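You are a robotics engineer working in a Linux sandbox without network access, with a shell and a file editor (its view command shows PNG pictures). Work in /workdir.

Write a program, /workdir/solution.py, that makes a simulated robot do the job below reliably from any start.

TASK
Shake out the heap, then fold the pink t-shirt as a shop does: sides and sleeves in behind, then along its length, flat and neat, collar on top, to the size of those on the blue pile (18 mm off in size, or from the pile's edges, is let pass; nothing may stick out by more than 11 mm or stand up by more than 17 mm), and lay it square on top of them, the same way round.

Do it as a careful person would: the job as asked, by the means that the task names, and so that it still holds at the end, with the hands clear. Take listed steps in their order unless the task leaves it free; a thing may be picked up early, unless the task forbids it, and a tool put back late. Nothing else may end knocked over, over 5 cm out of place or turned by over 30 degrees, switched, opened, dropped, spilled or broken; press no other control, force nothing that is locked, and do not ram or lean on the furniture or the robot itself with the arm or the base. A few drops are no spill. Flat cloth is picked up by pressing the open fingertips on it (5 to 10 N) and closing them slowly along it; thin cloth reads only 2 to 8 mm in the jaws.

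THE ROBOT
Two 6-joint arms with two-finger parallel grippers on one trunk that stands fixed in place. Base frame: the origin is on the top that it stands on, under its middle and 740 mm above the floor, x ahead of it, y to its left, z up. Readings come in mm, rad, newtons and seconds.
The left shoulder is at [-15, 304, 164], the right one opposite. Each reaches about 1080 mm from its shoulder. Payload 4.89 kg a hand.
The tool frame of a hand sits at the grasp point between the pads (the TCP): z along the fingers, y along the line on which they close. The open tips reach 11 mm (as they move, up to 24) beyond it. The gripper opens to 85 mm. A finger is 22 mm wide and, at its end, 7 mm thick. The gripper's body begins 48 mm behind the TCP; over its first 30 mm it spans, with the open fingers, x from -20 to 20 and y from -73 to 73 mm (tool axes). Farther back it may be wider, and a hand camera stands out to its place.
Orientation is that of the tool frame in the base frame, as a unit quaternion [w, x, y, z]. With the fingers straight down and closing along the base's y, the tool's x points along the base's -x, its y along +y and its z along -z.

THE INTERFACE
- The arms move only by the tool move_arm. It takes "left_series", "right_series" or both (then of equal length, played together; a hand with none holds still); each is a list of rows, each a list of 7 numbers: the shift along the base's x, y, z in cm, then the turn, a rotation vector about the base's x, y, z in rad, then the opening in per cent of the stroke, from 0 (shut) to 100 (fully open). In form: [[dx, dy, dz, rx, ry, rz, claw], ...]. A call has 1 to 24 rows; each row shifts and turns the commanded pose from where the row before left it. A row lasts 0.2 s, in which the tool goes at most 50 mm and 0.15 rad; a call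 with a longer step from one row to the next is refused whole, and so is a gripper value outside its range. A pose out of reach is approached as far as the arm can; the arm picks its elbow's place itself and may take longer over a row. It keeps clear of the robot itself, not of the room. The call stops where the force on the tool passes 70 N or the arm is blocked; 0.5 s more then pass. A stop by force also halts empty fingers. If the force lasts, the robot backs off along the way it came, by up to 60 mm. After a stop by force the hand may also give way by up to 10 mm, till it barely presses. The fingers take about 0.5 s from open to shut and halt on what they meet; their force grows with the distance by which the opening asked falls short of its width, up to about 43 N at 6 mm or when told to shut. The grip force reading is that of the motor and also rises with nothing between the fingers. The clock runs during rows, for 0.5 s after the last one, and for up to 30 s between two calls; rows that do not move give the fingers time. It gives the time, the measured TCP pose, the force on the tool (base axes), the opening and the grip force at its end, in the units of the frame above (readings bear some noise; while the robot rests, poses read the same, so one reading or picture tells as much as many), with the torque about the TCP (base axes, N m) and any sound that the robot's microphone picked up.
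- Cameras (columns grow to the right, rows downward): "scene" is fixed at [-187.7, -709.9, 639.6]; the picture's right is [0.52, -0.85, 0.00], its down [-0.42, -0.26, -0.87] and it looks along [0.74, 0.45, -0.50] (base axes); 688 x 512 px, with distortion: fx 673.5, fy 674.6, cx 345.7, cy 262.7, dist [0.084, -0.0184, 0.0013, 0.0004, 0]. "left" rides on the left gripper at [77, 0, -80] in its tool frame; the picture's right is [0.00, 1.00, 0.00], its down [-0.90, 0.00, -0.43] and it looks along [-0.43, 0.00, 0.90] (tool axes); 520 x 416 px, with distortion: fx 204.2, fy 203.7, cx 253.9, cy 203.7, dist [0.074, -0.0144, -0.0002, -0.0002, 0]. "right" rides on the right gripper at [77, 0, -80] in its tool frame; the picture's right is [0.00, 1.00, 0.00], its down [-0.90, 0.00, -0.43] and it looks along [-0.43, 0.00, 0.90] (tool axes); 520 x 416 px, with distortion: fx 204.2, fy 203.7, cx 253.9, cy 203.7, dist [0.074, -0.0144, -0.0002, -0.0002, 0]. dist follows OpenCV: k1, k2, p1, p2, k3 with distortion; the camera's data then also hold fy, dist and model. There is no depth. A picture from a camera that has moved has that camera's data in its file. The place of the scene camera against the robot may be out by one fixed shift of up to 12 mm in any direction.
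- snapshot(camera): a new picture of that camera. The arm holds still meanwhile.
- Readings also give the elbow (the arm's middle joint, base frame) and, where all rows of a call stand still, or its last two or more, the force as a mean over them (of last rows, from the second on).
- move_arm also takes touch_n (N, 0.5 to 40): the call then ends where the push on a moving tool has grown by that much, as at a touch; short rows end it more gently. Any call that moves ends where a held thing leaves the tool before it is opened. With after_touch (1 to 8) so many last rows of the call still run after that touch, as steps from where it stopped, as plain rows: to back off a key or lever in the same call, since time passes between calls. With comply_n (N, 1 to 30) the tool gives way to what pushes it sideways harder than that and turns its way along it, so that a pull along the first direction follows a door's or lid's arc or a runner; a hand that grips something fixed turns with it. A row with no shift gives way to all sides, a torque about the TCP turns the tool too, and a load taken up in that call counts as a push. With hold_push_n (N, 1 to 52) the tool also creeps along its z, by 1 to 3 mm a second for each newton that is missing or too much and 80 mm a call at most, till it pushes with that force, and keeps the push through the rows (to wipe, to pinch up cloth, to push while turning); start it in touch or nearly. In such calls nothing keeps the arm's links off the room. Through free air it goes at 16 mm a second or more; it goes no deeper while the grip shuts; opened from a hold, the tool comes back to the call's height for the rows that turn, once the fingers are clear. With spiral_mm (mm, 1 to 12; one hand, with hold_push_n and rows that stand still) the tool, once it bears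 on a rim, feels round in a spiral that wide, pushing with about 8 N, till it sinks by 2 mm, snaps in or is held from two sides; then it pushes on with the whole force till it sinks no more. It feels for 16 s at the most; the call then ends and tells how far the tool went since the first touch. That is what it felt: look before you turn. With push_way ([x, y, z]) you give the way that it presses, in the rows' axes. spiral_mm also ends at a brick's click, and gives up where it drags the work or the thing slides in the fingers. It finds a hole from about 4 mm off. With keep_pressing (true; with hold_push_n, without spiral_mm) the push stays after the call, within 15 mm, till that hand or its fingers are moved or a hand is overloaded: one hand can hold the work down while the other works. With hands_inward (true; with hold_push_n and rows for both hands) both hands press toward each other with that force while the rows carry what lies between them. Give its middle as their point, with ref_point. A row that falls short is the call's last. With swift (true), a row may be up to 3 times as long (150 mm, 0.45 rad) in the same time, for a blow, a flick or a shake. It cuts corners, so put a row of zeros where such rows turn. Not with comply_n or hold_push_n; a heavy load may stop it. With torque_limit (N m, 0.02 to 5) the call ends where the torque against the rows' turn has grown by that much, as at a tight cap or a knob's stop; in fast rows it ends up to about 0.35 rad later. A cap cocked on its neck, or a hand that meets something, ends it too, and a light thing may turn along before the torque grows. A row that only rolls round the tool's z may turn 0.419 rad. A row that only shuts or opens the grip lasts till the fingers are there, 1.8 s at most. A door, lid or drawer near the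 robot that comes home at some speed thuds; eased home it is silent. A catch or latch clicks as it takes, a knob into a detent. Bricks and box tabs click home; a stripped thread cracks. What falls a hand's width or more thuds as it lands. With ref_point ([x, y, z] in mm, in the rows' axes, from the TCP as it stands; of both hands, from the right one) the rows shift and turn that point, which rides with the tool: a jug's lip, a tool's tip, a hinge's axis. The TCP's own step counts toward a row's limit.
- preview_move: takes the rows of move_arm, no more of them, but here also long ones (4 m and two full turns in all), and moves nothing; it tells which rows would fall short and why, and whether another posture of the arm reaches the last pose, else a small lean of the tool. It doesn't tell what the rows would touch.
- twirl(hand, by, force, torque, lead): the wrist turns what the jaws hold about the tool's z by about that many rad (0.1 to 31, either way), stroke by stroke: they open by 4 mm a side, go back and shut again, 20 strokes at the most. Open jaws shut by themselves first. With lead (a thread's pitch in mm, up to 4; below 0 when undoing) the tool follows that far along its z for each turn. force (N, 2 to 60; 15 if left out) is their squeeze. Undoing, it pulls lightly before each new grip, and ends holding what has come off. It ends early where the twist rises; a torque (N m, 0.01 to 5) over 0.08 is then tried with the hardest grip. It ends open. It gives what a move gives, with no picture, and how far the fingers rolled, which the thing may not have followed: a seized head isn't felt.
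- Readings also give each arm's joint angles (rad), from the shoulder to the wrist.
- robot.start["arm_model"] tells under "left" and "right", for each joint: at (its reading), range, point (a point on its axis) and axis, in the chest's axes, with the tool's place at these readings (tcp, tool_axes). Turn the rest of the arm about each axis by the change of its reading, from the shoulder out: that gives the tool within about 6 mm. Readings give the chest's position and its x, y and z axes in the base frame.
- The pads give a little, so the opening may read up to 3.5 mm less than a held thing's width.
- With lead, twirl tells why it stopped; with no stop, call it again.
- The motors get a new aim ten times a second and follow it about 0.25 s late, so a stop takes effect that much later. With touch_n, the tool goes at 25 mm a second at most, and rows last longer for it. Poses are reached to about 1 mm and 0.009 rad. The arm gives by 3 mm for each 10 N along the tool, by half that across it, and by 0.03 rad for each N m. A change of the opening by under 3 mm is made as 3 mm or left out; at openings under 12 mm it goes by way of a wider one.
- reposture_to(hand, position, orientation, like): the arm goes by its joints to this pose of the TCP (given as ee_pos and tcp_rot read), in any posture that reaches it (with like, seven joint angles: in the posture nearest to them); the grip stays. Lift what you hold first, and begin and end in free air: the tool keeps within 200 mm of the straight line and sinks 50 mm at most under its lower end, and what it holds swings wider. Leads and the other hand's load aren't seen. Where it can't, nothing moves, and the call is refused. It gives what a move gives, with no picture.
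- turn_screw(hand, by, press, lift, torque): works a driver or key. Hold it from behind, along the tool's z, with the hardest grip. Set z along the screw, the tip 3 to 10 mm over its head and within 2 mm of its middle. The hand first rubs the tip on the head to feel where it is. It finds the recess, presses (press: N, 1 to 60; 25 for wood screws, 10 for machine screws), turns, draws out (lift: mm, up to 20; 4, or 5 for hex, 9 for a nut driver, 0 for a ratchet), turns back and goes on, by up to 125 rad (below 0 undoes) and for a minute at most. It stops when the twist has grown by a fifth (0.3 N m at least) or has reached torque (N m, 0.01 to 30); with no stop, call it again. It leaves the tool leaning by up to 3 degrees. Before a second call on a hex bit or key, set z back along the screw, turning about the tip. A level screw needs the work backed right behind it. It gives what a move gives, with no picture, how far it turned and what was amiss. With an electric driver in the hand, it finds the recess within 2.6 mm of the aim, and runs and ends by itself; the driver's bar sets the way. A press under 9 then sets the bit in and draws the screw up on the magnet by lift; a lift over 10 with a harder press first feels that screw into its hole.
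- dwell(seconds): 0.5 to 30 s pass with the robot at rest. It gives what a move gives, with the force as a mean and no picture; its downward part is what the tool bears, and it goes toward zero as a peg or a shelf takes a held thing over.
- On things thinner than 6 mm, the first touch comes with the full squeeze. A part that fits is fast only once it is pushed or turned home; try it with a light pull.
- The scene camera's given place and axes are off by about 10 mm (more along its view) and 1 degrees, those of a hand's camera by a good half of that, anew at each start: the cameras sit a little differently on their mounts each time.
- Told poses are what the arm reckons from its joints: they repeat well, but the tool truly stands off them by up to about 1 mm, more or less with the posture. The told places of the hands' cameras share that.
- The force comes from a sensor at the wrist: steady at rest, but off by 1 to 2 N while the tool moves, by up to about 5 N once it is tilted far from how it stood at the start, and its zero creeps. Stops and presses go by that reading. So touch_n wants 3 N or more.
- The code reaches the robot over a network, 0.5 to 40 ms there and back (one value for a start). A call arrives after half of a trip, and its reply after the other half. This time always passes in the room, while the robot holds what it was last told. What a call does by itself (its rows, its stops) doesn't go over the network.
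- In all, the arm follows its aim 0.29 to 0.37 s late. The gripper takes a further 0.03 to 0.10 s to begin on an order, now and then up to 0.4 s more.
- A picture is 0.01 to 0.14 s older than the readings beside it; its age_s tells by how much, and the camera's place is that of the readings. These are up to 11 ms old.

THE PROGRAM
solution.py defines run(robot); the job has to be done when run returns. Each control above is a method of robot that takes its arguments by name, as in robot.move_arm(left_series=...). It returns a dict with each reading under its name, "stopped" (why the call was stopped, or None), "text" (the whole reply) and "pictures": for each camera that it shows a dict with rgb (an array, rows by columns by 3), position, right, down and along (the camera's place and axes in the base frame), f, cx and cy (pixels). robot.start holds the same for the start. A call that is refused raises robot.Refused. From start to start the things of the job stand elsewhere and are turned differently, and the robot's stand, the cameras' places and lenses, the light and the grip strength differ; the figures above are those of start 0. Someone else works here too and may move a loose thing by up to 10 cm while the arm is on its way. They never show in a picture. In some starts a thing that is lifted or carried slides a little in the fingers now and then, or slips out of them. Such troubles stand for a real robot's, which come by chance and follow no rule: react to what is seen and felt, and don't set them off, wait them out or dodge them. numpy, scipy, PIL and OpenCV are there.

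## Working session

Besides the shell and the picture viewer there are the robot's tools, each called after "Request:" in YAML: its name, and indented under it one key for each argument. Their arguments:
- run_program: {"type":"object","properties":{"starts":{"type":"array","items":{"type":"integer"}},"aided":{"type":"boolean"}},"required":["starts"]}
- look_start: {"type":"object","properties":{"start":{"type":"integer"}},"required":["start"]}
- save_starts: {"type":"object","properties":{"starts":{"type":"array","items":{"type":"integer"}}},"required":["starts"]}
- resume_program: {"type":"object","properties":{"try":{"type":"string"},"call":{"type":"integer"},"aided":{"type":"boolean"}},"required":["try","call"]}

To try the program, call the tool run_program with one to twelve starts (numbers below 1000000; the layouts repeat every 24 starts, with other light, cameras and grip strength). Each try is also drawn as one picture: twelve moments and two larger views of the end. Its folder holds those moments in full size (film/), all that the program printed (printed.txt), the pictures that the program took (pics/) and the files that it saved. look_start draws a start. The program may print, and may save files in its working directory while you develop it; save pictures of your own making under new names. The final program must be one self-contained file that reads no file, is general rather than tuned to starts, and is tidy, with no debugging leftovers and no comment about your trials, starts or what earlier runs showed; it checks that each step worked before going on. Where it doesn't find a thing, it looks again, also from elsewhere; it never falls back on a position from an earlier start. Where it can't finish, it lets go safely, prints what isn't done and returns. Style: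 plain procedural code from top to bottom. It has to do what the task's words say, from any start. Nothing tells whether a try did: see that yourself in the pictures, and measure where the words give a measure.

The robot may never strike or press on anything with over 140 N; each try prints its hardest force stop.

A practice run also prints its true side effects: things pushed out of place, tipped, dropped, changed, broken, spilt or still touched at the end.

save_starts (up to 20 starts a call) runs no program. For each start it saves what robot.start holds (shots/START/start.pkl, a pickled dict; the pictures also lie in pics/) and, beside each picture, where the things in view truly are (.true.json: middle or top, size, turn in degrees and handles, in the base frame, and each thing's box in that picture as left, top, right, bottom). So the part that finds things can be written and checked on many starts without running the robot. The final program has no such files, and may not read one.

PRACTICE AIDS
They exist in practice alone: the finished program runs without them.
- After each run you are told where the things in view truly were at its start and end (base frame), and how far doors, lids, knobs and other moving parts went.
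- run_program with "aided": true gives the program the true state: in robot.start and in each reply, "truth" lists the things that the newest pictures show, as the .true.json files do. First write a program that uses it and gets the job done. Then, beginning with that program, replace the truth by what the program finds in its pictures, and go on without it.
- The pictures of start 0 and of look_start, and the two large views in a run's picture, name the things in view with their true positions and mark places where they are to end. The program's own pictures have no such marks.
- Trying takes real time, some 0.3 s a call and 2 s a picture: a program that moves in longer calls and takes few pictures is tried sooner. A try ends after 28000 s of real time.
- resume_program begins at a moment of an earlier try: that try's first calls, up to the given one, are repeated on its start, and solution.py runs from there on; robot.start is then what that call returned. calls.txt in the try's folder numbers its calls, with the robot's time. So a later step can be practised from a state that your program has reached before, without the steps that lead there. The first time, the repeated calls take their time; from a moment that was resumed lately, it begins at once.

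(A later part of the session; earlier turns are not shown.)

Request:
run_program:
  starts: [49,50,52,53,56,59,60,64,66,67,69,71]

```text
start 49: the program ran to its end; ended at 255 s after 151 calls; force stops 0; side effects: shirt is still touched; picture: runs/056_start49/film.png
truly, at the start (base frame, mm): pink t-shirt middle [393.0, -245.0, 35.0], its own corners (two of the hem, then the upper outer ends) [[313.0, -244.0, 2.0], [388.0, -223.0, 1.0], [414.0, -343.0, 1.0], [330.0, -175.0, 3.0]], the middle of its top edge [488.0, -294.0, 2.0], 17% lying open
truly, at the end (base frame, mm): pink t-shirt middle [196.0, 217.0, 52.0], its own corners (two of the hem, then the upper outer ends) [[326.0, 229.0, 50.0], [310.0, 132.0, 43.0], [235.0, 269.0, 57.0], [219.0, 176.0, 54.0]], the middle of its top edge [310.0, 189.0, 50.0], 27% lying open; folded blue t-shirt middle [211.0, 213.0, 31.0], turned -107.0 degrees; folded blue t-shirt middle [217.0, 217.0, 10.0], turned -108.0 degrees
With both sides in, the shirt measures 494 by 207 mm.
Folded along its length, it measures 259 by 209 mm.
On the pile it measures 246 by 221 mm, is 4 mm off the edges and sticks out by 6 mm.
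Done.

start 50: the program ran to its end; ended at 258 s after 149 calls; force stops 0; side effects: none; picture: runs/056_start50/film.png
truly, at the start (base frame, mm): pink t-shirt middle [400.0, -235.0, 35.0], its own corners (two of the hem, then the upper outer ends) [[319.0, -240.0, 2.0], [392.0, -213.0, 1.0], [428.0, -331.0, 1.0], [331.0, -170.0, 3.0]], the middle of its top edge [498.0, -275.0, 2.0], 17% lying open; folded blue t-shirt middle [196.0, 188.0, 31.0], turned -110.0 degrees; folded blue t-shirt middle [206.0, 190.0, 10.0], turned -112.0 degrees
truly, at the end (base frame, mm): pink t-shirt middle [195.0, 195.0, 52.0], its own corners (two of the hem, then the upper outer ends) [[330.0, 201.0, 50.0], [299.0, 93.0, 42.0], [244.0, 246.0, 55.0], [217.0, 144.0, 51.0]], the middle of its top edge [305.0, 154.0, 49.0], 27% lying open; folded blue t-shirt middle [196.0, 188.0, 31.0], turned -110.0 degrees; folded blue t-shirt middle [206.0, 190.0, 10.0], turned -112.0 degrees
With both sides in, the shirt measures 493 by 203 mm.
Folded along its length, it measures 258 by 209 mm.
On the pile it measures 253 by 215 mm, is 9 mm off the edges and sticks out by 2 mm.
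Done.

start 52: the program ran to its end; ended at 815 s after 382 calls; force stops 0; side effects: none; picture: runs/056_start52/film.png
truly, at the start (base frame, mm): pink t-shirt middle [390.0, -349.0, 35.0], its own corners (two of the hem, then the upper outer ends) [[309.0, -352.0, 2.0], [383.0, -327.0, 1.0], [416.0, -445.0, 1.0], [323.0, -282.0, 3.0]], the middle of its top edge [487.0, -392.0, 2.0], 17% lying open
truly, at the end (base frame, mm): pink t-shirt middle [349.0, -118.0, 12.0], its own corners (two of the hem, then the upper outer ends) [[276.0, -248.0, 2.0], [283.0, -221.0, 5.0], [389.0, -111.0, 1.0], [477.0, -54.0, 35.0]], the middle of its top edge [463.0, 28.0, 2.0], 51% lying open
With both sides in, the shirt measures 499 by 200 mm.
Folded along its length, it measures 255 by 205 mm.
On the pile it measures 252 by 222 mm, is 17 mm off the edges and sticks out by 7 mm.
This attempt failed at laying the shirt square and neat on the pile.
This attempt failed at shaking out the shirt.
This attempt failed at shaking out the shirt.
This attempt failed at shaking out the shirt.
This attempt failed at shaking out the shirt.
This attempt failed at shaking out the shirt.
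This attempt failed at shaking out the shirt.
Not done: shaking out the shirt.

start 53: the program ran to its end; ended at 244 s after 143 calls; force stops 0; side effects: none; picture: runs/056_start53/film.png
truly, at the start (base frame, mm): pink t-shirt middle [312.0, -327.0, 35.0], its own corners (two of the hem, then the upper outer ends) [[233.0, -312.0, 2.0], [311.0, -304.0, 1.0], [315.0, -427.0, 1.0], [262.0, -246.0, 3.0]], the middle of its top edge [397.0, -391.0, 2.0], 17% lying open
truly, at the end (base frame, mm): pink t-shirt middle [137.0, 202.0, 51.0], its own corners (two of the hem, then the upper outer ends) [[260.0, 303.0, 52.0], [272.0, 156.0, 48.0], [162.0, 259.0, 56.0], [165.0, 172.0, 46.0]], the middle of its top edge [253.0, 205.0, 49.0], 30% lying open; folded blue t-shirt middle [150.0, 204.0, 31.0], turned -87.0 degrees; folded blue t-shirt middle [160.0, 210.0, 10.0], turned -89.0 degrees
With both sides in, the shirt measures 493 by 204 mm.
Folded along its length, it measures 252 by 215 mm.
On the pile it measures 248 by 227 mm, is 8 mm off the edges and sticks out by 5 mm.
Done.

start 56: the program ran to its end; ended at 267 s after 151 calls; force stops 0; side effects: none; picture: runs/056_start56/film.png
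truly, at the start (base frame, mm): pink t-shirt middle [400.0, -286.0, 35.0], its own corners (two of the hem, then the upper outer ends) [[320.0, -298.0, 2.0], [391.0, -265.0, 1.0], [435.0, -380.0, 1.0], [326.0, -227.0, 3.0]], the middle of its top edge [501.0, -319.0, 2.0], 17% lying open
truly, at the end (base frame, mm): pink t-shirt middle [146.0, 172.0, 52.0], its own corners (two of the hem, then the upper outer ends) [[275.0, 220.0, 50.0], [266.0, 121.0, 51.0], [170.0, 231.0, 56.0], [171.0, 122.0, 52.0]], the middle of its top edge [261.0, 167.0, 49.0], 27% lying open; folded blue t-shirt middle [166.0, 174.0, 31.0], turned -90.0 degrees; folded blue t-shirt middle [175.0, 177.0, 10.0], turned -93.0 degrees
This attempt failed at shaking out the shirt.
With both sides in, the shirt measures 493 by 201 mm.
Folded along its length, it measures 257 by 208 mm.
On the pile it measures 244 by 210 mm, is 9 mm off the edges and sticks out by 2 mm.
Done.

start 59: the program ran to its end; ended at 783 s after 392 calls; force stops 0; side effects: none; picture: runs/056_start59/film.png
truly, at the start (base frame, mm): pink t-shirt middle [415.0, -355.0, 35.0], its own corners (two of the hem, then the upper outer ends) [[340.0, -383.0, 2.0], [402.0, -336.0, 1.0], [470.0, -439.0, 1.0], [330.0, -312.0, 3.0]], the middle of its top edge [521.0, -366.0, 2.0], 18% lying open
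truly, at the end (base frame, mm): pink t-shirt middle [187.0, 193.0, 52.0], its own corners (two of the hem, then the upper outer ends) [[325.0, 220.0, 43.0], [264.0, 73.0, 41.0], [236.0, 219.0, 56.0], [214.0, 139.0, 47.0]], the middle of its top edge [303.0, 157.0, 38.0], 29% lying open; folded blue t-shirt middle [185.0, 197.0, 31.0], turned -110.0 degrees; folded blue t-shirt middle [195.0, 199.0, 10.0], turned -113.0 degrees
With both sides in, the shirt measures 495 by 205 mm.
Folded along its length, it measures 249 by 212 mm.
On the pile it measures 249 by 235 mm, is 15 mm off the edges and sticks out by 8 mm.
This attempt failed at laying the shirt square and neat on the pile.
This attempt failed at shaking out the shirt.
This attempt failed at shaking out the shirt.
This attempt failed at shaking out the shirt.
With both sides in, the shirt measures 498 by 205 mm.
Folded along its length, it measures 251 by 207 mm.
On the pile it measures 247 by 228 mm, is 12 mm off the edges and sticks out by 8 mm.
Done.

start 60: the program ran to its end; ended at 341 s after 176 calls; force stops 0; side effects: none; picture: runs/056_start60/film.png
truly, at the start (base frame, mm): pink t-shirt middle [347.0, -383.0, 35.0], its own corners (two of the hem, then the upper outer ends) [[269.0, -362.0, 2.0], [347.0, -359.0, 1.0], [342.0, -483.0, 1.0], [303.0, -299.0, 3.0]], the middle of its top edge [426.0, -453.0, 2.0], 17% lying open
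truly, at the end (base frame, mm): pink t-shirt middle [185.0, 160.0, 51.0], its own corners (two of the hem, then the upper outer ends) [[293.0, 252.0, 48.0], [318.0, 135.0, 49.0], [215.0, 215.0, 55.0], [236.0, 136.0, 48.0]], the middle of its top edge [303.0, 173.0, 49.0], 28% lying open; folded blue t-shirt middle [197.0, 171.0, 31.0], turned -78.0 degrees; folded blue t-shirt middle [207.0, 183.0, 10.0], turned -81.0 degrees
This attempt failed at shaking out the shirt.
With both sides in, the shirt measures 495 by 209 mm.
Folded along its length, it measures 250 by 214 mm.
On the pile it measures 251 by 227 mm, is 14 mm off the edges and sticks out by 8 mm.
Done.

start 64: the program ran to its end; ended at 802 s after 356 calls; force stops 0; side effects: none; picture: runs/056_start64/film.png
truly, at the start (base frame, mm): pink t-shirt middle [261.0, -343.0, 35.0], its own corners (two of the hem, then the upper outer ends) [[185.0, -317.0, 2.0], [263.0, -320.0, 1.0], [249.0, -443.0, 1.0], [224.0, -257.0, 3.0]], the middle of its top edge [335.0, -420.0, 2.0], 17% lying open
truly, at the end (base frame, mm): pink t-shirt middle [174.0, -61.0, 13.0], its own corners (two of the hem, then the upper outer ends) [[181.0, 72.0, 2.0], [105.0, 62.0, 6.0], [236.0, -20.0, 6.0], [139.0, -58.0, 14.0]], the middle of its top edge [160.0, 48.0, 2.0], 25% lying open; folded blue t-shirt middle [73.0, 204.0, 31.0], turned -81.0 degrees; folded blue t-shirt middle [85.0, 216.0, 10.0], turned -83.0 degrees
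This attempt failed at shaking out the shirt.
This attempt failed at shaking out the shirt.
This attempt failed at shaking out the shirt.
This attempt failed at shaking out the shirt.
This attempt failed at shaking out the shirt.
This attempt failed at shaking out the shirt.
This attempt failed at shaking out the shirt.
This attempt failed at shaking out the shirt.
With both sides in, the shirt measures 496 by 191 mm.
A move fell short: right hand out of reach, approached as far as the arm can: row 3 (row 3: the arm would meet the robot's body; short by 12.0 mm and 0.0 rad)
A move fell short: right hand out of reach, approached as far as the arm can: row 4 (row 4: the arm would meet the robot's body; short by 13.0 mm and 0.0 rad)
Folded along its length, it measures 249 by 222 mm.
This attempt failed at folding the shirt along its length.
Not done: folding the shirt along its length.

start 66: the program ran to its end; ended at 418 s after 206 calls; force stops 0; side effects: none; picture: runs/056_start66/film.png
truly, at the start (base frame, mm): pink t-shirt middle [379.0, -356.0, 35.0], its own corners (two of the hem, then the upper outer ends) [[299.0, -367.0, 2.0], [370.0, -335.0, 1.0], [414.0, -450.0, 1.0], [306.0, -296.0, 3.0]], the middle of its top edge [480.0, -390.0, 2.0], 17% lying open; folded blue t-shirt middle [216.0, 155.0, 31.0], turned -72.0 degrees; folded blue t-shirt middle [225.0, 169.0, 10.0], turned -74.0 degrees
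truly, at the end (base frame, mm): pink t-shirt middle [207.0, 152.0, 52.0], its own corners (two of the hem, then the upper outer ends) [[304.0, 223.0, 49.0], [332.0, 152.0, 44.0], [230.0, 217.0, 56.0], [262.0, 114.0, 51.0]], the middle of its top edge [325.0, 188.0, 47.0], 27% lying open; folded blue t-shirt middle [216.0, 155.0, 31.0], turned -72.0 degrees; folded blue t-shirt middle [225.0, 169.0, 10.0], turned -74.0 degrees
This attempt failed at shaking out the shirt.
This attempt failed at shaking out the shirt.
With both sides in, the shirt measures 487 by 200 mm.
Folded along its length, it measures 248 by 204 mm.
On the pile it measures 251 by 212 mm, is 7 mm off the edges and sticks out by 4 mm.
Done.

start 67: the program ran to its end; ended at 248 s after 144 calls; force stops 0; side effects: none; picture: runs/056_start67/film.png
truly, at the start (base frame, mm): pink t-shirt middle [384.0, -380.0, 35.0], its own corners (two of the hem, then the upper outer ends) [[304.0, -381.0, 2.0], [378.0, -358.0, 1.0], [407.0, -478.0, 1.0], [320.0, -311.0, 3.0]], the middle of its top edge [480.0, -427.0, 2.0], 17% lying open; folded blue t-shirt middle [188.0, 191.0, 31.0], turned -97.0 degrees; folded blue t-shirt middle [198.0, 187.0, 10.0], turned -99.0 degrees
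truly, at the end (base frame, mm): pink t-shirt middle [181.0, 191.0, 51.0], its own corners (two of the hem, then the upper outer ends) [[310.0, 267.0, 51.0], [303.0, 109.0, 49.0], [216.0, 247.0, 57.0], [200.0, 146.0, 50.0]], the middle of its top edge [301.0, 171.0, 46.0], 29% lying open; folded blue t-shirt middle [188.0, 191.0, 31.0], turned -97.0 degrees; folded blue t-shirt middle [198.0, 187.0, 10.0], turned -99.0 degrees
With both sides in, the shirt measures 493 by 206 mm.
Folded along its length, it measures 252 by 211 mm.
On the pile it measures 250 by 232 mm, is 9 mm off the edges and sticks out by 10 mm.
Done.

start 69: the program ran to its end; ended at 249 s after 145 calls; force stops 0; side effects: none; picture: runs/056_start69/film.png
truly, at the start (base frame, mm): pink t-shirt middle [368.0, -331.0, 35.0], its own corners (two of the hem, then the upper outer ends) [[294.0, -299.0, 2.0], [372.0, -308.0, 1.0], [349.0, -430.0, 1.0], [337.0, -242.0, 3.0]], the middle of its top edge [436.0, -413.0, 2.0], 17% lying open
truly, at the end (base frame, mm): pink t-shirt middle [146.0, 196.0, 51.0], its own corners (two of the hem, then the upper outer ends) [[275.0, 264.0, 50.0], [256.0, 128.0, 43.0], [184.0, 250.0, 55.0], [195.0, 159.0, 47.0]], the middle of its top edge [264.0, 170.0, 44.0], 28% lying open; folded blue t-shirt middle [150.0, 191.0, 31.0], turned -96.0 degrees; folded blue t-shirt middle [160.0, 188.0, 10.0], turned -99.0 degrees
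With both sides in, the shirt measures 495 by 203 mm.
Folded along its length, it measures 255 by 210 mm.
On the pile it measures 251 by 229 mm, is 13 mm off the edges and sticks out by 10 mm.
Done.

start 71: the program ran to its end; ended at 915 s after 465 calls; force stops 0; side effects: none; picture: runs/056_start71/film.png
truly, at the start (base frame, mm): pink t-shirt middle [326.0, -318.0, 35.0], its own corners (two of the hem, then the upper outer ends) [[247.0, -331.0, 2.0], [317.0, -297.0, 1.0], [364.0, -411.0, 1.0], [251.0, -260.0, 3.0]], the middle of its top edge [428.0, -349.0, 2.0], 17% lying open
truly, at the end (base frame, mm): pink t-shirt middle [105.0, 214.0, 52.0], its own corners (two of the hem, then the upper outer ends) [[230.0, 285.0, 48.0], [233.0, 146.0, 47.0], [143.0, 263.0, 54.0], [132.0, 160.0, 51.0]], the middle of its top edge [225.0, 208.0, 45.0], 28% lying open; folded blue t-shirt middle [116.0, 202.0, 31.0], turned -95.0 degrees; folded blue t-shirt middle [125.0, 201.0, 10.0], turned -97.0 degrees
This attempt failed at shaking out the shirt.
This attempt failed at shaking out the shirt.
With both sides in, the shirt measures 499 by 203 mm.
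A move fell short: right hand out of reach, approached as far as the arm can: row 5 (row 5: the arm would meet the robot's body; short by 23.0 mm and 0.0 rad)
A move fell short: right hand out of reach, approached as far as the arm can: row 4 (row 4: the arm would meet the robot's body; short by 6.0 mm and 0.0 rad)
Folded along its length, it measures 257 by 203 mm.
On the pile it measures 247 by 234 mm, is 12 mm off the edges and sticks out by 7 mm.
This attempt failed at laying the shirt square and neat on the pile.
This attempt failed at shaking out the shirt.
With both sides in, the shirt measures 492 by 200 mm.
A move fell short: right hand out of reach, approached as far as the arm can: row 5 (row 5: the arm would meet the robot's body; short by 27.0 mm and 0.0 rad)
A move fell short: right hand out of reach, approached as far as the arm can: row 4 (row 4: the arm would meet the robot's body; short by 9.0 mm and 0.0 rad)
Folded along its length, it measures 251 by 203 mm.
A move fell short: left hand out of reach, approached as far as the arm can: row 2 (row 2: the arm would meet the other arm; short by 34.0 mm and 0.07 rad)
Folded along its length, it measures 251 by 203 mm.
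A move fell short: left hand out of reach, approached as far as the arm can: row 2 (row 2: the arm would meet the other arm; short by 34.0 mm and 0.07 rad)
Folded along its length, it measures 251 by 203 mm.
A move fell short: left hand out of reach, approached as far as the arm can: row 2 (row 2: the arm would meet the other arm; short by 34.0 mm and 0.07 rad)
This attempt failed at picking up the folded shirt.
With both sides in, the shirt measures 498 by 200 mm.
Folded along its length, it measures 254 by 201 mm.
On the pile it measures 247 by 221 mm, is 10 mm off the edges and sticks out by 9 mm.
Done.
```

```bash
cd /workdir; wc -l core.py job.py solution.py; cat job.py
```

```text
   473 core.py
   624 job.py
  1060 solution.py
  2157 total
from core import *


# Small moves that the steps share

def both(*poses):
    """Turns a row of two-hand poses into a way for each hand."""
    return {hand: [pose[hand] for pose in poses] for hand in HANDS}


def then(first, second):
    """Joins two sets of ways."""
    count = max(map(len, first.values()))
    return {hand: first.get(hand, [to()] * count) + second[hand] for hand in HANDS}


def turned(hand, way):
    """The tool pointing down, closing along this way, with its camera on the outer side."""
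    return Rot.from_rotvec([0, 0, np.arctan2(way[1], way[0])]) * inward(hand)


def abreast(x, y, span, z, rows=1):
    return {hand: tips(hand, [x, y + SIDE[hand] * span / 2], z, inward(hand), rows=rows) for hand in HANDS}


def off_pile(points):
    """How far these points lie outside the pile's edges."""
    centre, axes = state["pile"]
    return (np.abs((points - centre) @ axes.T) - [125, 112]).max(-1)


def let_go(shift, gap=30.):
    move(60, **{hand: [to(gap=gap, rows=3), to(place(hand) + [*shift, 70])] for hand in HANDS})


def put_down():
    """Lowers whatever the hands still hold onto the free part of the table, and opens them."""
    if any(state["gap"][hand] < 1 and holds(hand) and place(hand)[2] > 70 for hand in HANDS):
        span = np.clip(np.linalg.norm(place("left") - place("right")), 190, 420)
        height = np.clip(max(place(hand)[2] for hand in HANDS), 200, 420)
        move(60, **both(*(abreast(state["wall"] - 200, -120, span, z) for z in (height, 60))))
    let_go([0, 0], 50)


def look_down(hand, xy, height):
    """The waypoint from which the hand's camera looks straight down from this place."""
    rot = down(0, 0.44)
    return to(np.array([*xy, height]) - rot.apply([77, 0, -80]), rot, 85)


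def overview(z=470., xy=None):
    xy = [state["wall"] - 230, -70] if xy is None else xy
    move(110, left=[to([*place("left")[:2], max(170, place("left")[2])]), to([400, 400, 350], down(), 85)],
         right=[to([*place("right")[:2], max(170, place("right")[2])]), to([*xy, z], down(0, 0.2), 85), to()])
    return look("right")


# Finding the things

def begin(robot):
    state.update(robot=robot, wall=np.inf, mount={hand: np.zeros(6) for hand in HANDS})
    take_stock()
    state["gap"] = {hand: 85. if state["reply"][hand + "_width"] > 18 else 0. for hand in HANDS}


def survey():
    """Takes pictures of the whole table, and calibrates the cameras and finds the wall from them."""
    pics = []
    for left, right in (
            (to([400, 330, 420], inward("left", 0.2), 85), to([400, -180, 540], down(0, 0.25), 85)),
            (to([400, 180, 540], down(0, 0.25)), to([400, -330, 420], inward("right", 0.2))),
            (to([290, 170, 260], down(0, 0.4)), to([400, -220, 260], down(-0.6, 0.1))),
            (to([400, 150, 240], down(0.6, 0.1)), to([380, -330, 330], down(0, 0.44)))):
        move(110, left=[left, to()], right=[right, to()])
        pics += [look(hand) for hand in HANDS]
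    calibrate(pics)
    state["wall"] = find_wall(pics)
    return pics


def locate_pile(pic):
    found = find_pile(pic)
    if found:
        state["pile"] = found
    return found is not None


def find_pile_anywhere(pics):
    """Looks for the pile in the survey's pictures, then from other places."""
    if any(locate_pile(pics[k]) for k in (4, 2, 6, 0, 1)):
        return True
    for xy in ([300, 300], [300, 60], [400, 200]):
        move(110, left=[look_down("left", xy, 430), to()], right=to([380, -420, 330], inward("right")))
        if locate_pile(look("left")):
            return True
    return False


def find_shirt(z):
    """Looks for the shirt from one place after another."""
    for xy in ([state["wall"] - 230, -240], [state["wall"] - 230, 60], [330, -450]):
        mask = pink_mask(overview(430., xy), z)
        if area(mask) > 15000:
            return mask
    raise LookupError("the shirt is not on the table")


# Shaking out

def far_end(mask, origin):
    """A place just inside the end of the cloth that is farthest from the origin."""
    points = GRID[mask]
    end = points[np.argmax(np.linalg.norm(points - origin, axis=1))]
    return end - 16 * unit(end - points[np.linalg.norm(points - end, axis=1) < 45].mean(0))


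def grip_near(mask, spot):
    """The place on the cloth, clear of the wall and of the pile's edges, that is nearest to this spot."""
    points = GRID[(depth_inside(mask) > 6) & (np.abs(off_pile(GRID)) > 35) & (GRID[..., 0] < state["wall"] - 36)]
    return points[np.argmin(np.linalg.norm(points - spot, axis=1))] if len(points) else spot


def upright(hand, spot):
    """The tool pointing down; close to the wall it closes along the wall."""
    return inward(hand) if spot[0] < state["wall"] - 85 else down()


def draw_line(hand, length):
    """Lifts and shakes the shirt, draws it out on the table and gives the place of its trailing end."""
    side, other, top, x = SIDE[hand], OTHER[hand], min(650, length + 90), min(480, state["wall"] - 140)
    high, low = to([x - 20, side * 20, top], inward(hand, -0.8)), to([x - 20, side * 20, top - 90])
    move(80, **{hand: [to([*place(hand)[:2], 120]), high],
                other: [to([*place(other)[:2], max(130, place(other)[2])]), to([x - 20, -side * 400, 330], inward(other), 85)]})
    if not holds(hand):
        return None
    move(100, **{hand: [low, high, low, high, to(rows=2)]})
    move(75, **{hand: [to([x, -side * 20, top - 70]), to([x, side * (length * 0.45 - 20), top * 0.42], inward(hand, -0.4)),
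                       to([x, side * (length - 60), 50], inward(hand))],
                other: [to(), to(), to([x, -side * 150, 380])]})
    mask = shirt_mask(look(other), 8.)
    end = grip_near(mask, far_end(mask, place(hand)[:2]))
    show("line", None, [end])
    return end if holds(hand) and side * (place(hand)[1] - end[1]) > 150 else None


def grab(hand, spot, heights):
    """Shuts the wide open fingers over a heap or a bundle, lower each time, till they hold its upper layers."""
    rot = eased(hand, np.array([*spot, heights[-1]]), upright(hand, spot), 85)
    move(100, **{hand: tips(hand, spot, 180, rot, 85), OTHER[hand]: to([400, -SIDE[hand] * 550, 330], inward(OTHER[hand]))})
    for z in heights:
        move(100, **{hand: [to(gap=85, rows=2), tips(hand, spot, z, rot)]})
        move(**{hand: [to(gap=gap) for gap in (68, 51, 34, 17, 0, 0, 0, 0)]})
        if holds(hand):
            return True
    return False


def take_off_pile(mask):
    """Lifts a shirt that lies on or by the pile and draws it out on the free part of the table."""
    centre, axes = state["pile"]
    spot, x = grip_near(mask, centre + 50 * axes[0]), state["wall"] - 170
    if grab("left", spot, PILE_TOP * (off_pile(spot) < 0) + np.array([22, 10, 3])):
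        move(80, left=[to(place("left") + [20, 0, 120]), *(tips("left", [x, y], z, inward("left")) for y, z in (
            (spot[1] - 60, 520), (60, 440), (40, 520), (20, 440), (-230, 70)))])
    let_go([0, 0], 60)


def find_corner(spot, attempt):
    """Draws the shirt out by this spot, else by its middle or an end, so that a corner trails; gives that corner's place."""
    if spot is None:
        mask = find_shirt(10. if attempt else 50.)
        if attempt and off_pile(GRID[mask].mean(0)) < 30:
            take_off_pile(mask)
            mask = find_shirt(10.)
        middle, _, size = box(mask, [1, 0])
        if not attempt:
            return draw_line("right", 340) if grab("right", GRID[mask].mean(0), [22]) else None
        if size.max() < 310:
            return draw_line("right", 420) if grab("right", grip_near(mask, middle), [40, 24, 10]) else None
        spot = grip_near(mask & (off_pile(GRID) > 0), far_end(mask, GRID[mask].mean(0) + [0, 40 if attempt % 2 else -40]))
    move(100, right=tips("right", spot, 180, upright("right", spot), 50), left=to([400, 550, 330], inward("left")))
    closing = pinch({"right": (spot, upright("right", spot))})
    return draw_line("right", 560) if closing and move(**closing) else None


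def stretch(most):
    """Draws the hands apart till the cloth is taut; gives their distance."""
    move(right=to(place("right") - [0, most, 0], rows=most // 5), touch=3.)
    return place("left")[1] - place("right")[1]


def shake_out(corner):
    """From one corner to the opposite one, from there to one side of the shirt, which is shaken and laid flat."""
    wall = state["wall"]
    closing = pinch({"left": (corner, upright("left", corner))}, 55)
    end = draw_line("left", 560) if closing and move(**closing, right=to(gap=60)) else None
    closing = end is not None and pinch({"right": (end, upright("right", end))}, 55)
    if not closing:
        return False
    span, x = np.linalg.norm(place("left")[:2] - end), max(215, wall - 380)
    move(80, **then(closing, both(abreast(400, -50, span, 230), abreast(x + 60, -50, span, 420), abreast(x + 60, -50, span, 340),
                                  abreast(x + 60, -50, span, 420), abreast(x, -50, span, 420, 3))))
    if not holds(*HANDS):
        return False
    move(60, **both(abreast(x, -50, span, 320), abreast((x + wall - 75) / 2, -50, span, 150), abreast(wall - 75, -50, span, 17)))
    move(90, left=[to(gap=50, rows=2), to(place("left") + [-20, 0, 80]), to([wall - 210, 60, 440], down(0, 0.2), 85), to()])
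    pic, held = look("left"), place("right")[:2]
    mask = shirt_mask(pic)
    edge = outline(mask)
    apex = edge[np.argmin(edge @ [1, 0.5])]
    edge = edge[(np.linalg.norm(edge - held, axis=1) < 405) & (np.linalg.norm(edge - apex, axis=1) < 165)
                & (off_pile(edge) > 10) & (edge[:, 1] > held[1] + 120)]
    if not len(edge):
        return False
    spot = edge[np.argmax(edge @ [-1, 1])]
    spot = spot + 14 * unit(GRID[mask][np.linalg.norm(GRID[mask] - spot, axis=1) < 40].mean(0) - spot)
    show("diag", pic, [spot])
    closing = pinch({"left": (spot, turned("left", (spot - held)[::-1] * [1, -1]))}, 45)
    if not closing:
        return False
    lift = {"left": to([spot[0] + 30, spot[1], 200]), "right": to([held[0] - 30, held[1] + 20, 50])}
    span = np.linalg.norm(spot - held) + 22
    steep = [{"left": tips("left", [wall - 200, 30], z + np.sqrt(max(span ** 2 - 190 ** 2, 0)), inward("left", -0.7)),
              "right": tips("right", [wall - 200, -140], z, inward("right", -0.5))} for z in (70, 280, 190, 280, 190)]
    high, low = abreast(wall - 200, -40, span, 500), abreast(wall - 200, -40, span, 420)
    move(80, **then(closing, both(lift, *steep, high, low, high)))
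    if not holds(*HANDS):
        return False
    lay_flat(span)
    return True


def folding_place():
    """Where the middle of the hem is to lie, and the shirt's axes there."""
    axes = axes_at(QUARTER + 0.25, -1)
    origin = np.array([0.62 * state["wall"] - 15, -355.])
    while origin[1] > -470 and off_pile(origin + np.array([[480, -FOLD], [505, -80], [505, 0], [505, 80]]) @ axes).min() < 0:
        origin[1] -= 5
    return origin, axes


def lay_flat(span):
    """Lays the hanging shirt down from the wall toward the robot."""
    origin, axes = folding_place()
    ends = {hand: origin + np.array([224 + SIDE[hand] * span / 2, -FOLD]) @ axes for hand in HANDS}
    room = {hand: (state["wall"] - 28 - ends[hand][0]) / axes[1, 0] for hand in HANDS}

    def pose(left, right, z, rows=1):
        spots = {"left": ends["left"] + left * axes[1], "right": ends["right"] + right * axes[1]}
        middle, along = (spots["left"] + spots["right"]) / 2, unit(spots["left"] - spots["right"])
        return {hand: tips(hand, middle + SIDE[hand] * span / 2 * along, z, turned(hand, along[::-1] * [1, -1]), rows=rows)
                for hand in HANDS}

    move(50, **both(pose(room["left"], room["right"], 420), pose(room["left"], room["right"], 378, 3),
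                    pose(260, min(room["right"], 290), 275), pose(130, 150, 130), pose(38, 45, 35), pose(0, 0, 12, 2)))
    let_go(15 * axes[1])


# Folding

def edges_at(mask, origin, axes, places, half=10):
    """The least and the greatest t of the cloth at these values of s."""
    points = (outline(mask) - origin) @ axes.T
    rows = [points[np.abs(points[:, 0] - s) < half, 1] for s in places]
    return np.array([[row.min(), row.max()] if len(row) else [0, 0] for row in rows]) + [-1, 1]


def ends_at(mask, origin, axes, t, half=4):
    """The least and the greatest s of the cloth at this value of t."""
    return edges_at(mask, origin, axes[::-1], [t], half)[0]


def hang_by_fold_line(spots, axes):
    """Lifts the shirt by the fold line of its far side and lays it down turned over, with that side folded in."""
    closing = pinch({hand: (spot, turned(hand, axes[1])) for hand, spot in zip(HANDS, spots)}, 34)
    if not closing:
        return False
    x, y = state["wall"] - 200, spots[:, 1].mean() / 2
    lift = {hand: to([spot[0] - 30, spot[1], 150]) for hand, spot in zip(HANDS, spots)}
    move(80, **then(closing, both(lift, abreast(x, y, 410, 430), abreast(x, y, 410, 370), abreast(x, y, 410, 430))))
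    if not holds(*HANDS):
        return False
    span = stretch(50)
    say("span", span)
    lay_flat(span - 10)
    return True


def near_fold(mask, origin, axes):
    """The frame of the fold on the robot's side, with its origin at the hem, and how far that fold is from straight."""
    places = np.arange(30, 420, 32.)
    edge = edges_at(mask, origin, axes, places)[:, 0]
    slope, offset = np.polyfit(places, edge, 1)
    along = unit([1, slope] @ axes)
    return origin + offset * axes[1], np.array([along, [along[1], -along[0]]]), np.abs(edge - offset - slope * places).max()


def landmarks(mask, origin, axes):
    """The hem's far corner, the far sleeve's tip and the middle between the collar's tips, in the near fold's frame."""
    points = (outline(mask) - origin) @ axes.T
    collar = [points[np.argmax(points[:, 0] - 999 * (np.abs(points[:, 1] - FOLD - t) > 35))] for t in (-56, 56)]
    return points[np.argmax(points @ [-1, 1])], points[np.argmax(points @ [0.1, 1])], np.mean(collar, 0)


def front_up(tips_middle, axes):
    """Looks closely at the collar for the two dark arcs that edge the neckband at the front."""
    move(110, right=[look_down("right", tips_middle - 13 * axes[0], 190), to()])
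    pic = look("right")
    grey = cv2.GaussianBlur(np.log(np.float32(pic["rgb"]).sum(2) + 10), (0, 0), 0.8)
    turns = np.linspace(0, 1.2, 24)
    rings = np.arange(50., 82)[:, None, None] * np.column_stack([-np.cos(turns), np.sin(turns)])
    best = 0.
    for s in range(-13, 13, 2):
        for t in range(-10, 11, 2):
            shade = from_above(pic, grey, 3., tips_middle + ([s, t] + rings) @ axes)
            dip = (shade[:-8] + shade[8:]) / 2 - shade[4:-4]
            best = max(best, np.percentile(dip[2:7].max(0), 30) + np.percentile(dip[16:23].max(0), 30))
    show("face", None, tips_middle, axes, 3)
    say("  neckband", round(float(best), 3))
    return best > 0.105

< truncated lines 327-343 >
...rt, along, bow = near_fold(mask, origin, axes)
            corner, sleeve, collar = landmarks(mask, start, along)
            say("  bow", round(bow), "corner", corner, "sleeve", sleeve, "collar", collar)
            if abs(collar[0] - corner[0] - 480) < 30 and sleeve[1] - collar[1] > 225:
                neat = bow < 9 and 254 < corner[1] < 283 and 84 < collar[1] < 108
                if neat and not front_up(start + collar @ along, along):
                    return (mask, start, along), None
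                base, frame, lines = start, along, (collar[1] + FOLD, corner[1] + FOLD - 174)
        ends = [ends_at(mask, base, frame, t) for t in lines]
        spots = base + np.array([[ends[0][1] - 18, lines[0]], [ends[1][0] + 15, lines[1]]]) @ frame
        show("pick", None, spots)
        if not hang_by_fold_line(spots, axes):
            break
    return None, None


def fold_far_side(mask, origin, axes):
    """Takes the far side by the hem's corner and the sleeve's tip and turns it over onto the back."""
    points = (outline(mask) - origin) @ axes.T
    corner, sleeve, collar = landmarks(mask, origin, axes)
    edge = points[np.abs(points[:, 0] - corner[0] - 16) < 8, 1].max()
    gap = 30
    pins = {"right": np.array([corner[0] + 14, edge - 27]), "left": sleeve - [3, gap - 8]}
    slack = {"right": 0, "left": max(collar[1] + 262 - sleeve[1], 0)}
    show("flap", None, [origin + pin @ axes for pin in pins.values()])
    ways = pinch({hand: (origin + (pins[hand] + [0, gap / 2]) @ axes, turned(hand, axes[1])) for hand in HANDS}, gap,
                 drift=-0.8 * axes[1])
    if not ways:
        return
    lines, rest, wipes = {"right": 189, "left": 199}, {"right": 10, "left": 11}, {}
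    for hand, (s, t) in pins.items():
        reach = t + slack[hand] - lines[hand]
        for a in np.linspace(0, np.pi, 10)[1:]:
            share = (1 - np.cos(a)) / 2
            spot = origin + np.array([s, t + (lines[hand] - reach - t) * share]) @ axes
            rot = lean(turned(hand, axes[1]), 0.35 * share * axes[1])
            ways[hand].append(tips(hand, spot, 0.8 * reach * np.sin(a) + 4 + (rest[hand] - 2) * share, rot))
        ways[hand].append(to())
        wipes[hand] = [to(gap=20, rows=3)] + [tips(hand, spot - far * axes[1], z, turned(hand, axes[1]), rows=rows)
                                              for far, z, rows in ((8, rest[hand], 1), (45, rest[hand], 3), (50, 80, 1))]
    move(**ways)
    move(**wipes)


def look_at_strip(origin, axes):
    """Gives the shirt's mask if it lies as an even strip of the right width."""
    mask = shirt_mask(overview(400., origin + np.array([235, FOLD]) @ axes), 8.)
    middle, axes, size = box(mask, axes[0])
    edges = edges_at(mask, middle, axes, np.linspace(35 - size[0] / 2, size[0] / 2 - 65, 9))
    show("strip", None, middle, axes, 8)
    say("strip", size, edges[:, 0], np.ptp(edges, axis=1))
    print(f"With both sides in, the shirt measures {size[0]:.0f} by {size[1]:.0f} mm.")
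    even = np.ptp(edges, axis=0).max() < 24 and 186 < np.ptp(edges, axis=1).max() < 220
    return mask if even and 450 < size[0] < 520 else None


def tilted(hand, axes, tilt):
    """The tool closing along the strip, with its fingers pointing this far toward the collar."""
    return lean(turned(hand, -axes[0]), tilt * axes[0])


def take_hem(grips, axes):
    """The far hand grips its corner of the hem and leans aside to make room for the near one; gives whether both hold."""
    far, near = grips["left"], grips["right"]
    aside = tips("right", [350, near[1] - 170], 170, tilted("right", axes, 0), 44)
    move(110, right=aside, left=tips("left", far + [-30, 330], 200, tilted("left", axes, 0), 44))
    tilt = next((a for a in (0, -0.08, -0.16, -0.24)
                 if in_reach(left=[tips("left", far - [0, 12], z, tilted("left", axes, a)) for z in (80, 0)])), -0.32)
    say("hem tilt", tilt)
    ways = pinch({"left": (far + 25 * tilt * axes[0], tilted("left", axes, tilt))}, 44, drift=0.7 * axes[0])
    if ways and move(left=ways["left"] + [tips("left", far + 20 * axes[0], 14, tilted("left", axes, -0.6))]) and holds("left"):
        ways = pinch({"right": (near, tilted("right", axes, 0))}, 44, drift=0.7 * axes[0])
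        if ways and move(right=ways["right"] + [tips("right", near + 18 * axes[0], 12, tilted("right", axes, 0))],
                         left=to()) and holds(*HANDS):
            return True
    let_go(-12 * axes[0], 26)
    return False


def fold_in_half(mask):
    """Carries the hem over onto the shoulders; gives whether it was taken."""
    middle, axes, size = box(mask, folding_place()[1][0])
    origin = middle - size[0] / 2 * axes[0]
    points = (outline(mask) - origin) @ axes.T
    hem, top = edges_at(mask, origin, axes, [30, 410])
    across = dict(zip(HANDS, hem[::-1] + [-19, 19]))
    grips = {hand: np.array([points[np.abs(points[:, 1] - t) < 10, 0].min() + 10, t]) for hand, t in across.items()}
    show("hem", None, [origin + grip @ axes for grip in grips.values()])
    if not take_hem({hand: origin + grip @ axes for hand, grip in grips.items()}, axes):
        return False
    arcs = {hand: [] for hand in HANDS}
    for hand, (s, t) in grips.items():
        start, end = np.array([s + 20, t]), np.array([size[0] - 23, t + top.mean() - hem.mean()])
        for a in np.linspace(0, np.pi, 10)[1:]:
            share = (1 - np.cos(a)) / 2
            rot = tilted(hand, axes, -0.15 * share - 0.6 * (1 - share) * (hand == "left"))
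            arcs[hand].append(tips(hand, origin + (start + (end - start) * share) @ axes, 170 * np.sin(a) + 4 + 20 * share, rot))
        arcs[hand].append(to())
    move(**arcs)
    wipe = np.clip(min(off_pile(place(hand)[:2]) for hand in HANDS) - 22, 4, 38)
    move(**{hand: [to(gap=20, rows=3), to(place(hand) + [*(wipe * axes[0]), -3], rows=3),
                   to(place(hand) + [*(min(wipe + 25, 42) * axes[0]), 70])] for hand in HANDS})
    move(70, left=to(place("left") + [60, 120, 80]), right=to(place("right") + [20, -80, 80]))
    return True


def look_at_packet():
    """Looks at the pile again and at the packet; gives the packet's mask if its size and shape are right."""
    origin, axes = folding_place()
    x, y = origin + np.array([330, 0]) @ axes
    centre = state["pile"][0]
    move(110, left=[to([max(centre[0] + 90, 240), max(centre[1], y + 240), 300], down(0, 0.4), 85), to()],
         right=[to([x + 30, y - 10, 330], down(0, 0.3), 85), to()])
    locate_pile(look("left"))
    mask = shirt_mask(look("right"), 12.)
    middle, axes, size = box(mask, axes[0])
    filled = area(mask) / size.prod()
    show("packet", None, middle, axes, 12)
    print(f"Folded along its length, it measures {size[0]:.0f} by {size[1]:.0f} mm.")
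    return mask if np.all(np.abs(size - [256, 208]) < 17) and filled > 0.83 else None


# Stacking

def take_packet(mask):
    """Lifts the packet by the corners of its fold; gives its axes and the hands' span, or None."""
    middle, axes, size = box(mask, folding_place()[1][0])
    origin = middle - size[0] / 2 * axes[0]
    across = dict(zip(HANDS, edges_at(mask, origin, axes, [35])[0, ::-1] + [-28, 28]))
    spots = {hand: origin + np.array([ends_at(mask, origin, axes, t, 10)[0] + 10, t]) @ axes for hand, t in across.items()}

    def lifted(*steps):
        return both(*({hand: tips(hand, spots[hand] + ahead * axes[0], z, tilted(hand, axes, 0)) for hand in HANDS}
                      for ahead, z in steps))

    move(110, **{hand: tips(hand, spots[hand] + [0, 40 * SIDE[hand]], 190, tilted(hand, axes, 0.1), 40) for hand in HANDS})
    closing = pinch({hand: (spots[hand], tilted(hand, axes, 0.25)) for hand in HANDS}, 40, -1., drift=axes[0])
    if closing and move(**then(closing, lifted((28, 30)))):
        if holds(*HANDS):
            move(**lifted((60, 120), (100, 200), (120, 300)))
            return axes, across["left"] - across["right"] + 2
        move(**lifted((18, 10)))
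    let_go(-25 * axes[0], 26)
    return None


def lay_on_pile(axes, span):
    """Lets the packet's open end down at the pile's collar end and lays the fold back from there, which turns it over.

    It keeps a little off the left arm's base. Gives whether the packet reached the pile."""
    centre, (along, across) = state["pile"]
    off_base = centre - 124 * along + 98 * across - BASE["left"]
    centre = centre - 3 * across + np.clip(105 - np.linalg.norm(off_base), 0, 11) * unit(off_base)
    first, last = np.arctan2(*-axes[0][::-1]), np.arctan2(*along[::-1])
    start = np.mean([place(hand) for hand in HANDS], 0)[:2]
    hang, end = 220, centre - 89 * along
    out = end + (hang + 30) * along

    def pose(xy, z, angle=last, leans=np.zeros((2, 2)), gap=None, rows=1):
        frame, poses = axes_at(angle, 1), {}
        for hand, toward in zip(HANDS, leans):
            rot = lean(turned(hand, frame[0]), toward @ frame)
            point = np.array([*(xy + np.array([-22 * toward[0], SIDE[hand] * span / 2]) @ frame), PILE_TOP + z + 10 + 5 * toward[1]])
            poses[hand] = to(point - rot.apply([0, 0, tip(0) - 10]), rot, gap, rows)
        return poses

    def near_end(most, steps):
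        """The wrists lean apart, and away from the left arm's base as they come near it."""
        poses = []
        for u, z, gap, rows in steps:
            aside = max(most - 0.0035 * u, 0)
            leans = np.array([[0.2, aside], [-0.3, np.clip(aside - 0.3, 0, 0.1)]]) * np.clip(2 - u / 110, 0, 1)
            poses.append(pose(end + u * along, z, last, leans, gap, rows))
        return both(*poses)

    carry = [pose(start + (out - start) * share, hang + 40, first + (last - first) * min(1.3 * share, 1))
             for share in np.linspace(0, 1, 7)[1:]]
    if not move(70, **both(*carry, pose(out, hang + 8, rows=3))) or not holds(*HANDS):
        return False
    laying = [(hang - 25, hang - 22, 0, 1), (hang - 110, hang - 75, 0, 1), (38, 75, 0, 1), (10, 35, 0, 1), (0, 17, 0, 2)]
    opening, pressing = [(0, 17, 30, 3), (0, 52, 30, 3)], [(14, 52, 30, 1), (14, 6, 30, 3), (14, 6, 30, 1), (14, 55, 30, 2)]
    most = next((most for most in np.arange(0, 0.75, 0.05) if in_reach(**near_end(most - 0.1, [
        (*step[:3], 1) for step in laying + opening + pressing]))), 0.75)
    say("lay leans", most)
    move(35, **near_end(most, laying))
    for steps in (opening, pressing, [(18, 62, 30, 1), (110, 130, 30, 1)]):
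        move(**near_end(most, steps))
    return True


def swing_left(out):
    """Swings the left arm out to its side, which clears the pile for the right one, or back again."""
    way = [to([state["wall"] - 170, 520, 330], down(), 85), to([330, 760, 330], down(0.7)), to([60, 800, 300], down(1.4))]
    left = [to([*place("left")[:2] + [100, 0], 240]), *way, to([-110, 770, 280])] if out else way[::-1]
    move(110, left=left, right=to([max(place("right")[0], 300), -40, 280], inward("right")))


def pat(spot, way):
    """Presses the open fingertips of the right hand on this spot of the pile, if it can reach it."""
    for toward in ([0, 0], [-0.25, 0], [0, 0.25], [-0.25, 0.25]):
        rot = eased("right", np.array([*spot, PILE_TOP]), lean(turned("right", way), toward), 36)
        rise = np.abs(rot.as_matrix()[2, :2]) @ [11, 22]
        low = np.array([*spot, PILE_TOP + 1 + rise]) - rot.apply([0, 0, tip(36)])
        above = to(low + [0, 0, 60], rot, 36)
        if in_reach(right=[above, to(low - [0, 0, 3])]):
            if state["gap"]["right"] != 36:
                move(90, right=[to(low + [0, 0, 110], rot, 36), above])
            move(70, right=[above, to(low, rows=2), to(), above])
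            return


def lies_right():
    """Looks down on the pile: whether the shirt covers it edge to edge, with nothing sticking out."""
    centre, axes = state["pile"]
    move(110, right=[to(place("right") + [30, -30, 70]), look_down("right", [max(centre[0] + 60, 180), centre[1] - 20], 400), to()])
    pic, z = look("right"), PILE_TOP + 15
    mask = shirt_mask(pic, z)
    show("result", None, centre, axes, z)
    points = (outline(mask) - centre) @ axes.T
    low, high = points.min(0) - 1 + PILE_SIZE / 2, points.max(0) + 1 - PILE_SIZE / 2
    middle, own, size = box(mask, axes[0])
    sides = [*edges_at(mask, middle, own, np.arange(-90, 91, 10), 5).T,
             edges_at(mask, middle, own[::-1], np.arange(-80, 81, 10), 5)[:, 0]]
    out = max(np.abs(side).max() - np.median(np.abs(side)) for side in sides)
    blue = off_pile(GRID[blue_mask(pic)])
    say("result low", low, "high", high, "size", size, "angle", np.degrees(np.arcsin(own[0] @ axes[1])).round(1), "out", round(out, 1), "blue", np.sum((blue > 20) & (blue < 110)))
    off = np.abs([low, high]).max()
    print(f"On the pile it measures {size[0]:.0f} by {size[1]:.0f} mm, is {off:.0f} mm off the edges and sticks out by {out:.0f} mm.")
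    pile_whole = np.sum((blue > 20) & (blue < 110)) < 60
    return pile_whole and off < 17 and np.abs(size - PILE_SIZE).max() < 18 and out < 11


# The whole job

def fold_and_stack(mask, origin, axes):
    """From the flat shirt with one side folded in to the packet on the pile; gives the step that failed, or None."""
    fold_far_side(mask, origin, axes)
    for _ in range(3):
        mask = look_at_strip(origin, axes)
        if mask is None:
            return "folding in the second side"
        if fold_in_half(mask):
            break
    for _ in range(3):
        mask = look_at_packet()
        if mask is None:
            return "folding the shirt along its length"
        held = take_packet(mask)
        if held:
            break
    else:
        return "picking up the folded shirt"
    if not lay_on_pile(*held):
        return "laying the shirt on the pile"
    swing_left(out=True)
    centre, axes = state["pile"]
    for s in (85, 20, -45, -103):
        for t in (-66, 0, 66):
            pat(centre + np.array([s, t]) @ axes, -axes[1])
    return None if lies_right() else "laying the shirt square and neat on the pile"


def run(robot):
    begin(robot)
    if not find_pile_anywhere(survey()):
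        print("Not done: the blue pile was not found, and the shirt was left as it lay.")
        return
    spot, attempt, undone = None, 0, "shaking out the shirt"
    while undone and state["reply"]["time"] < PATIENCE:
        if place("left")[1] > 700:
            swing_left(out=False)
        undone, flat = "shaking out the shirt", None
        try:
            corner, spot = find_corner(spot, attempt), None
            if corner is not None and shake_out(corner):
                flat, spot = fold_first_side()
            if flat:
                undone = "folding the shirt"
                undone = fold_and_stack(*flat)
        except (LookupError, robot.Refused) as trouble:
            undone, spot = f"{undone} ({trouble})", None
        say("UNDONE", undone)
        if undone:
            print(f"This attempt failed at {undone}.")
            put_down()
        attempt += 1
    print(f"Not done: {undone}." if undone else "Done.")
```

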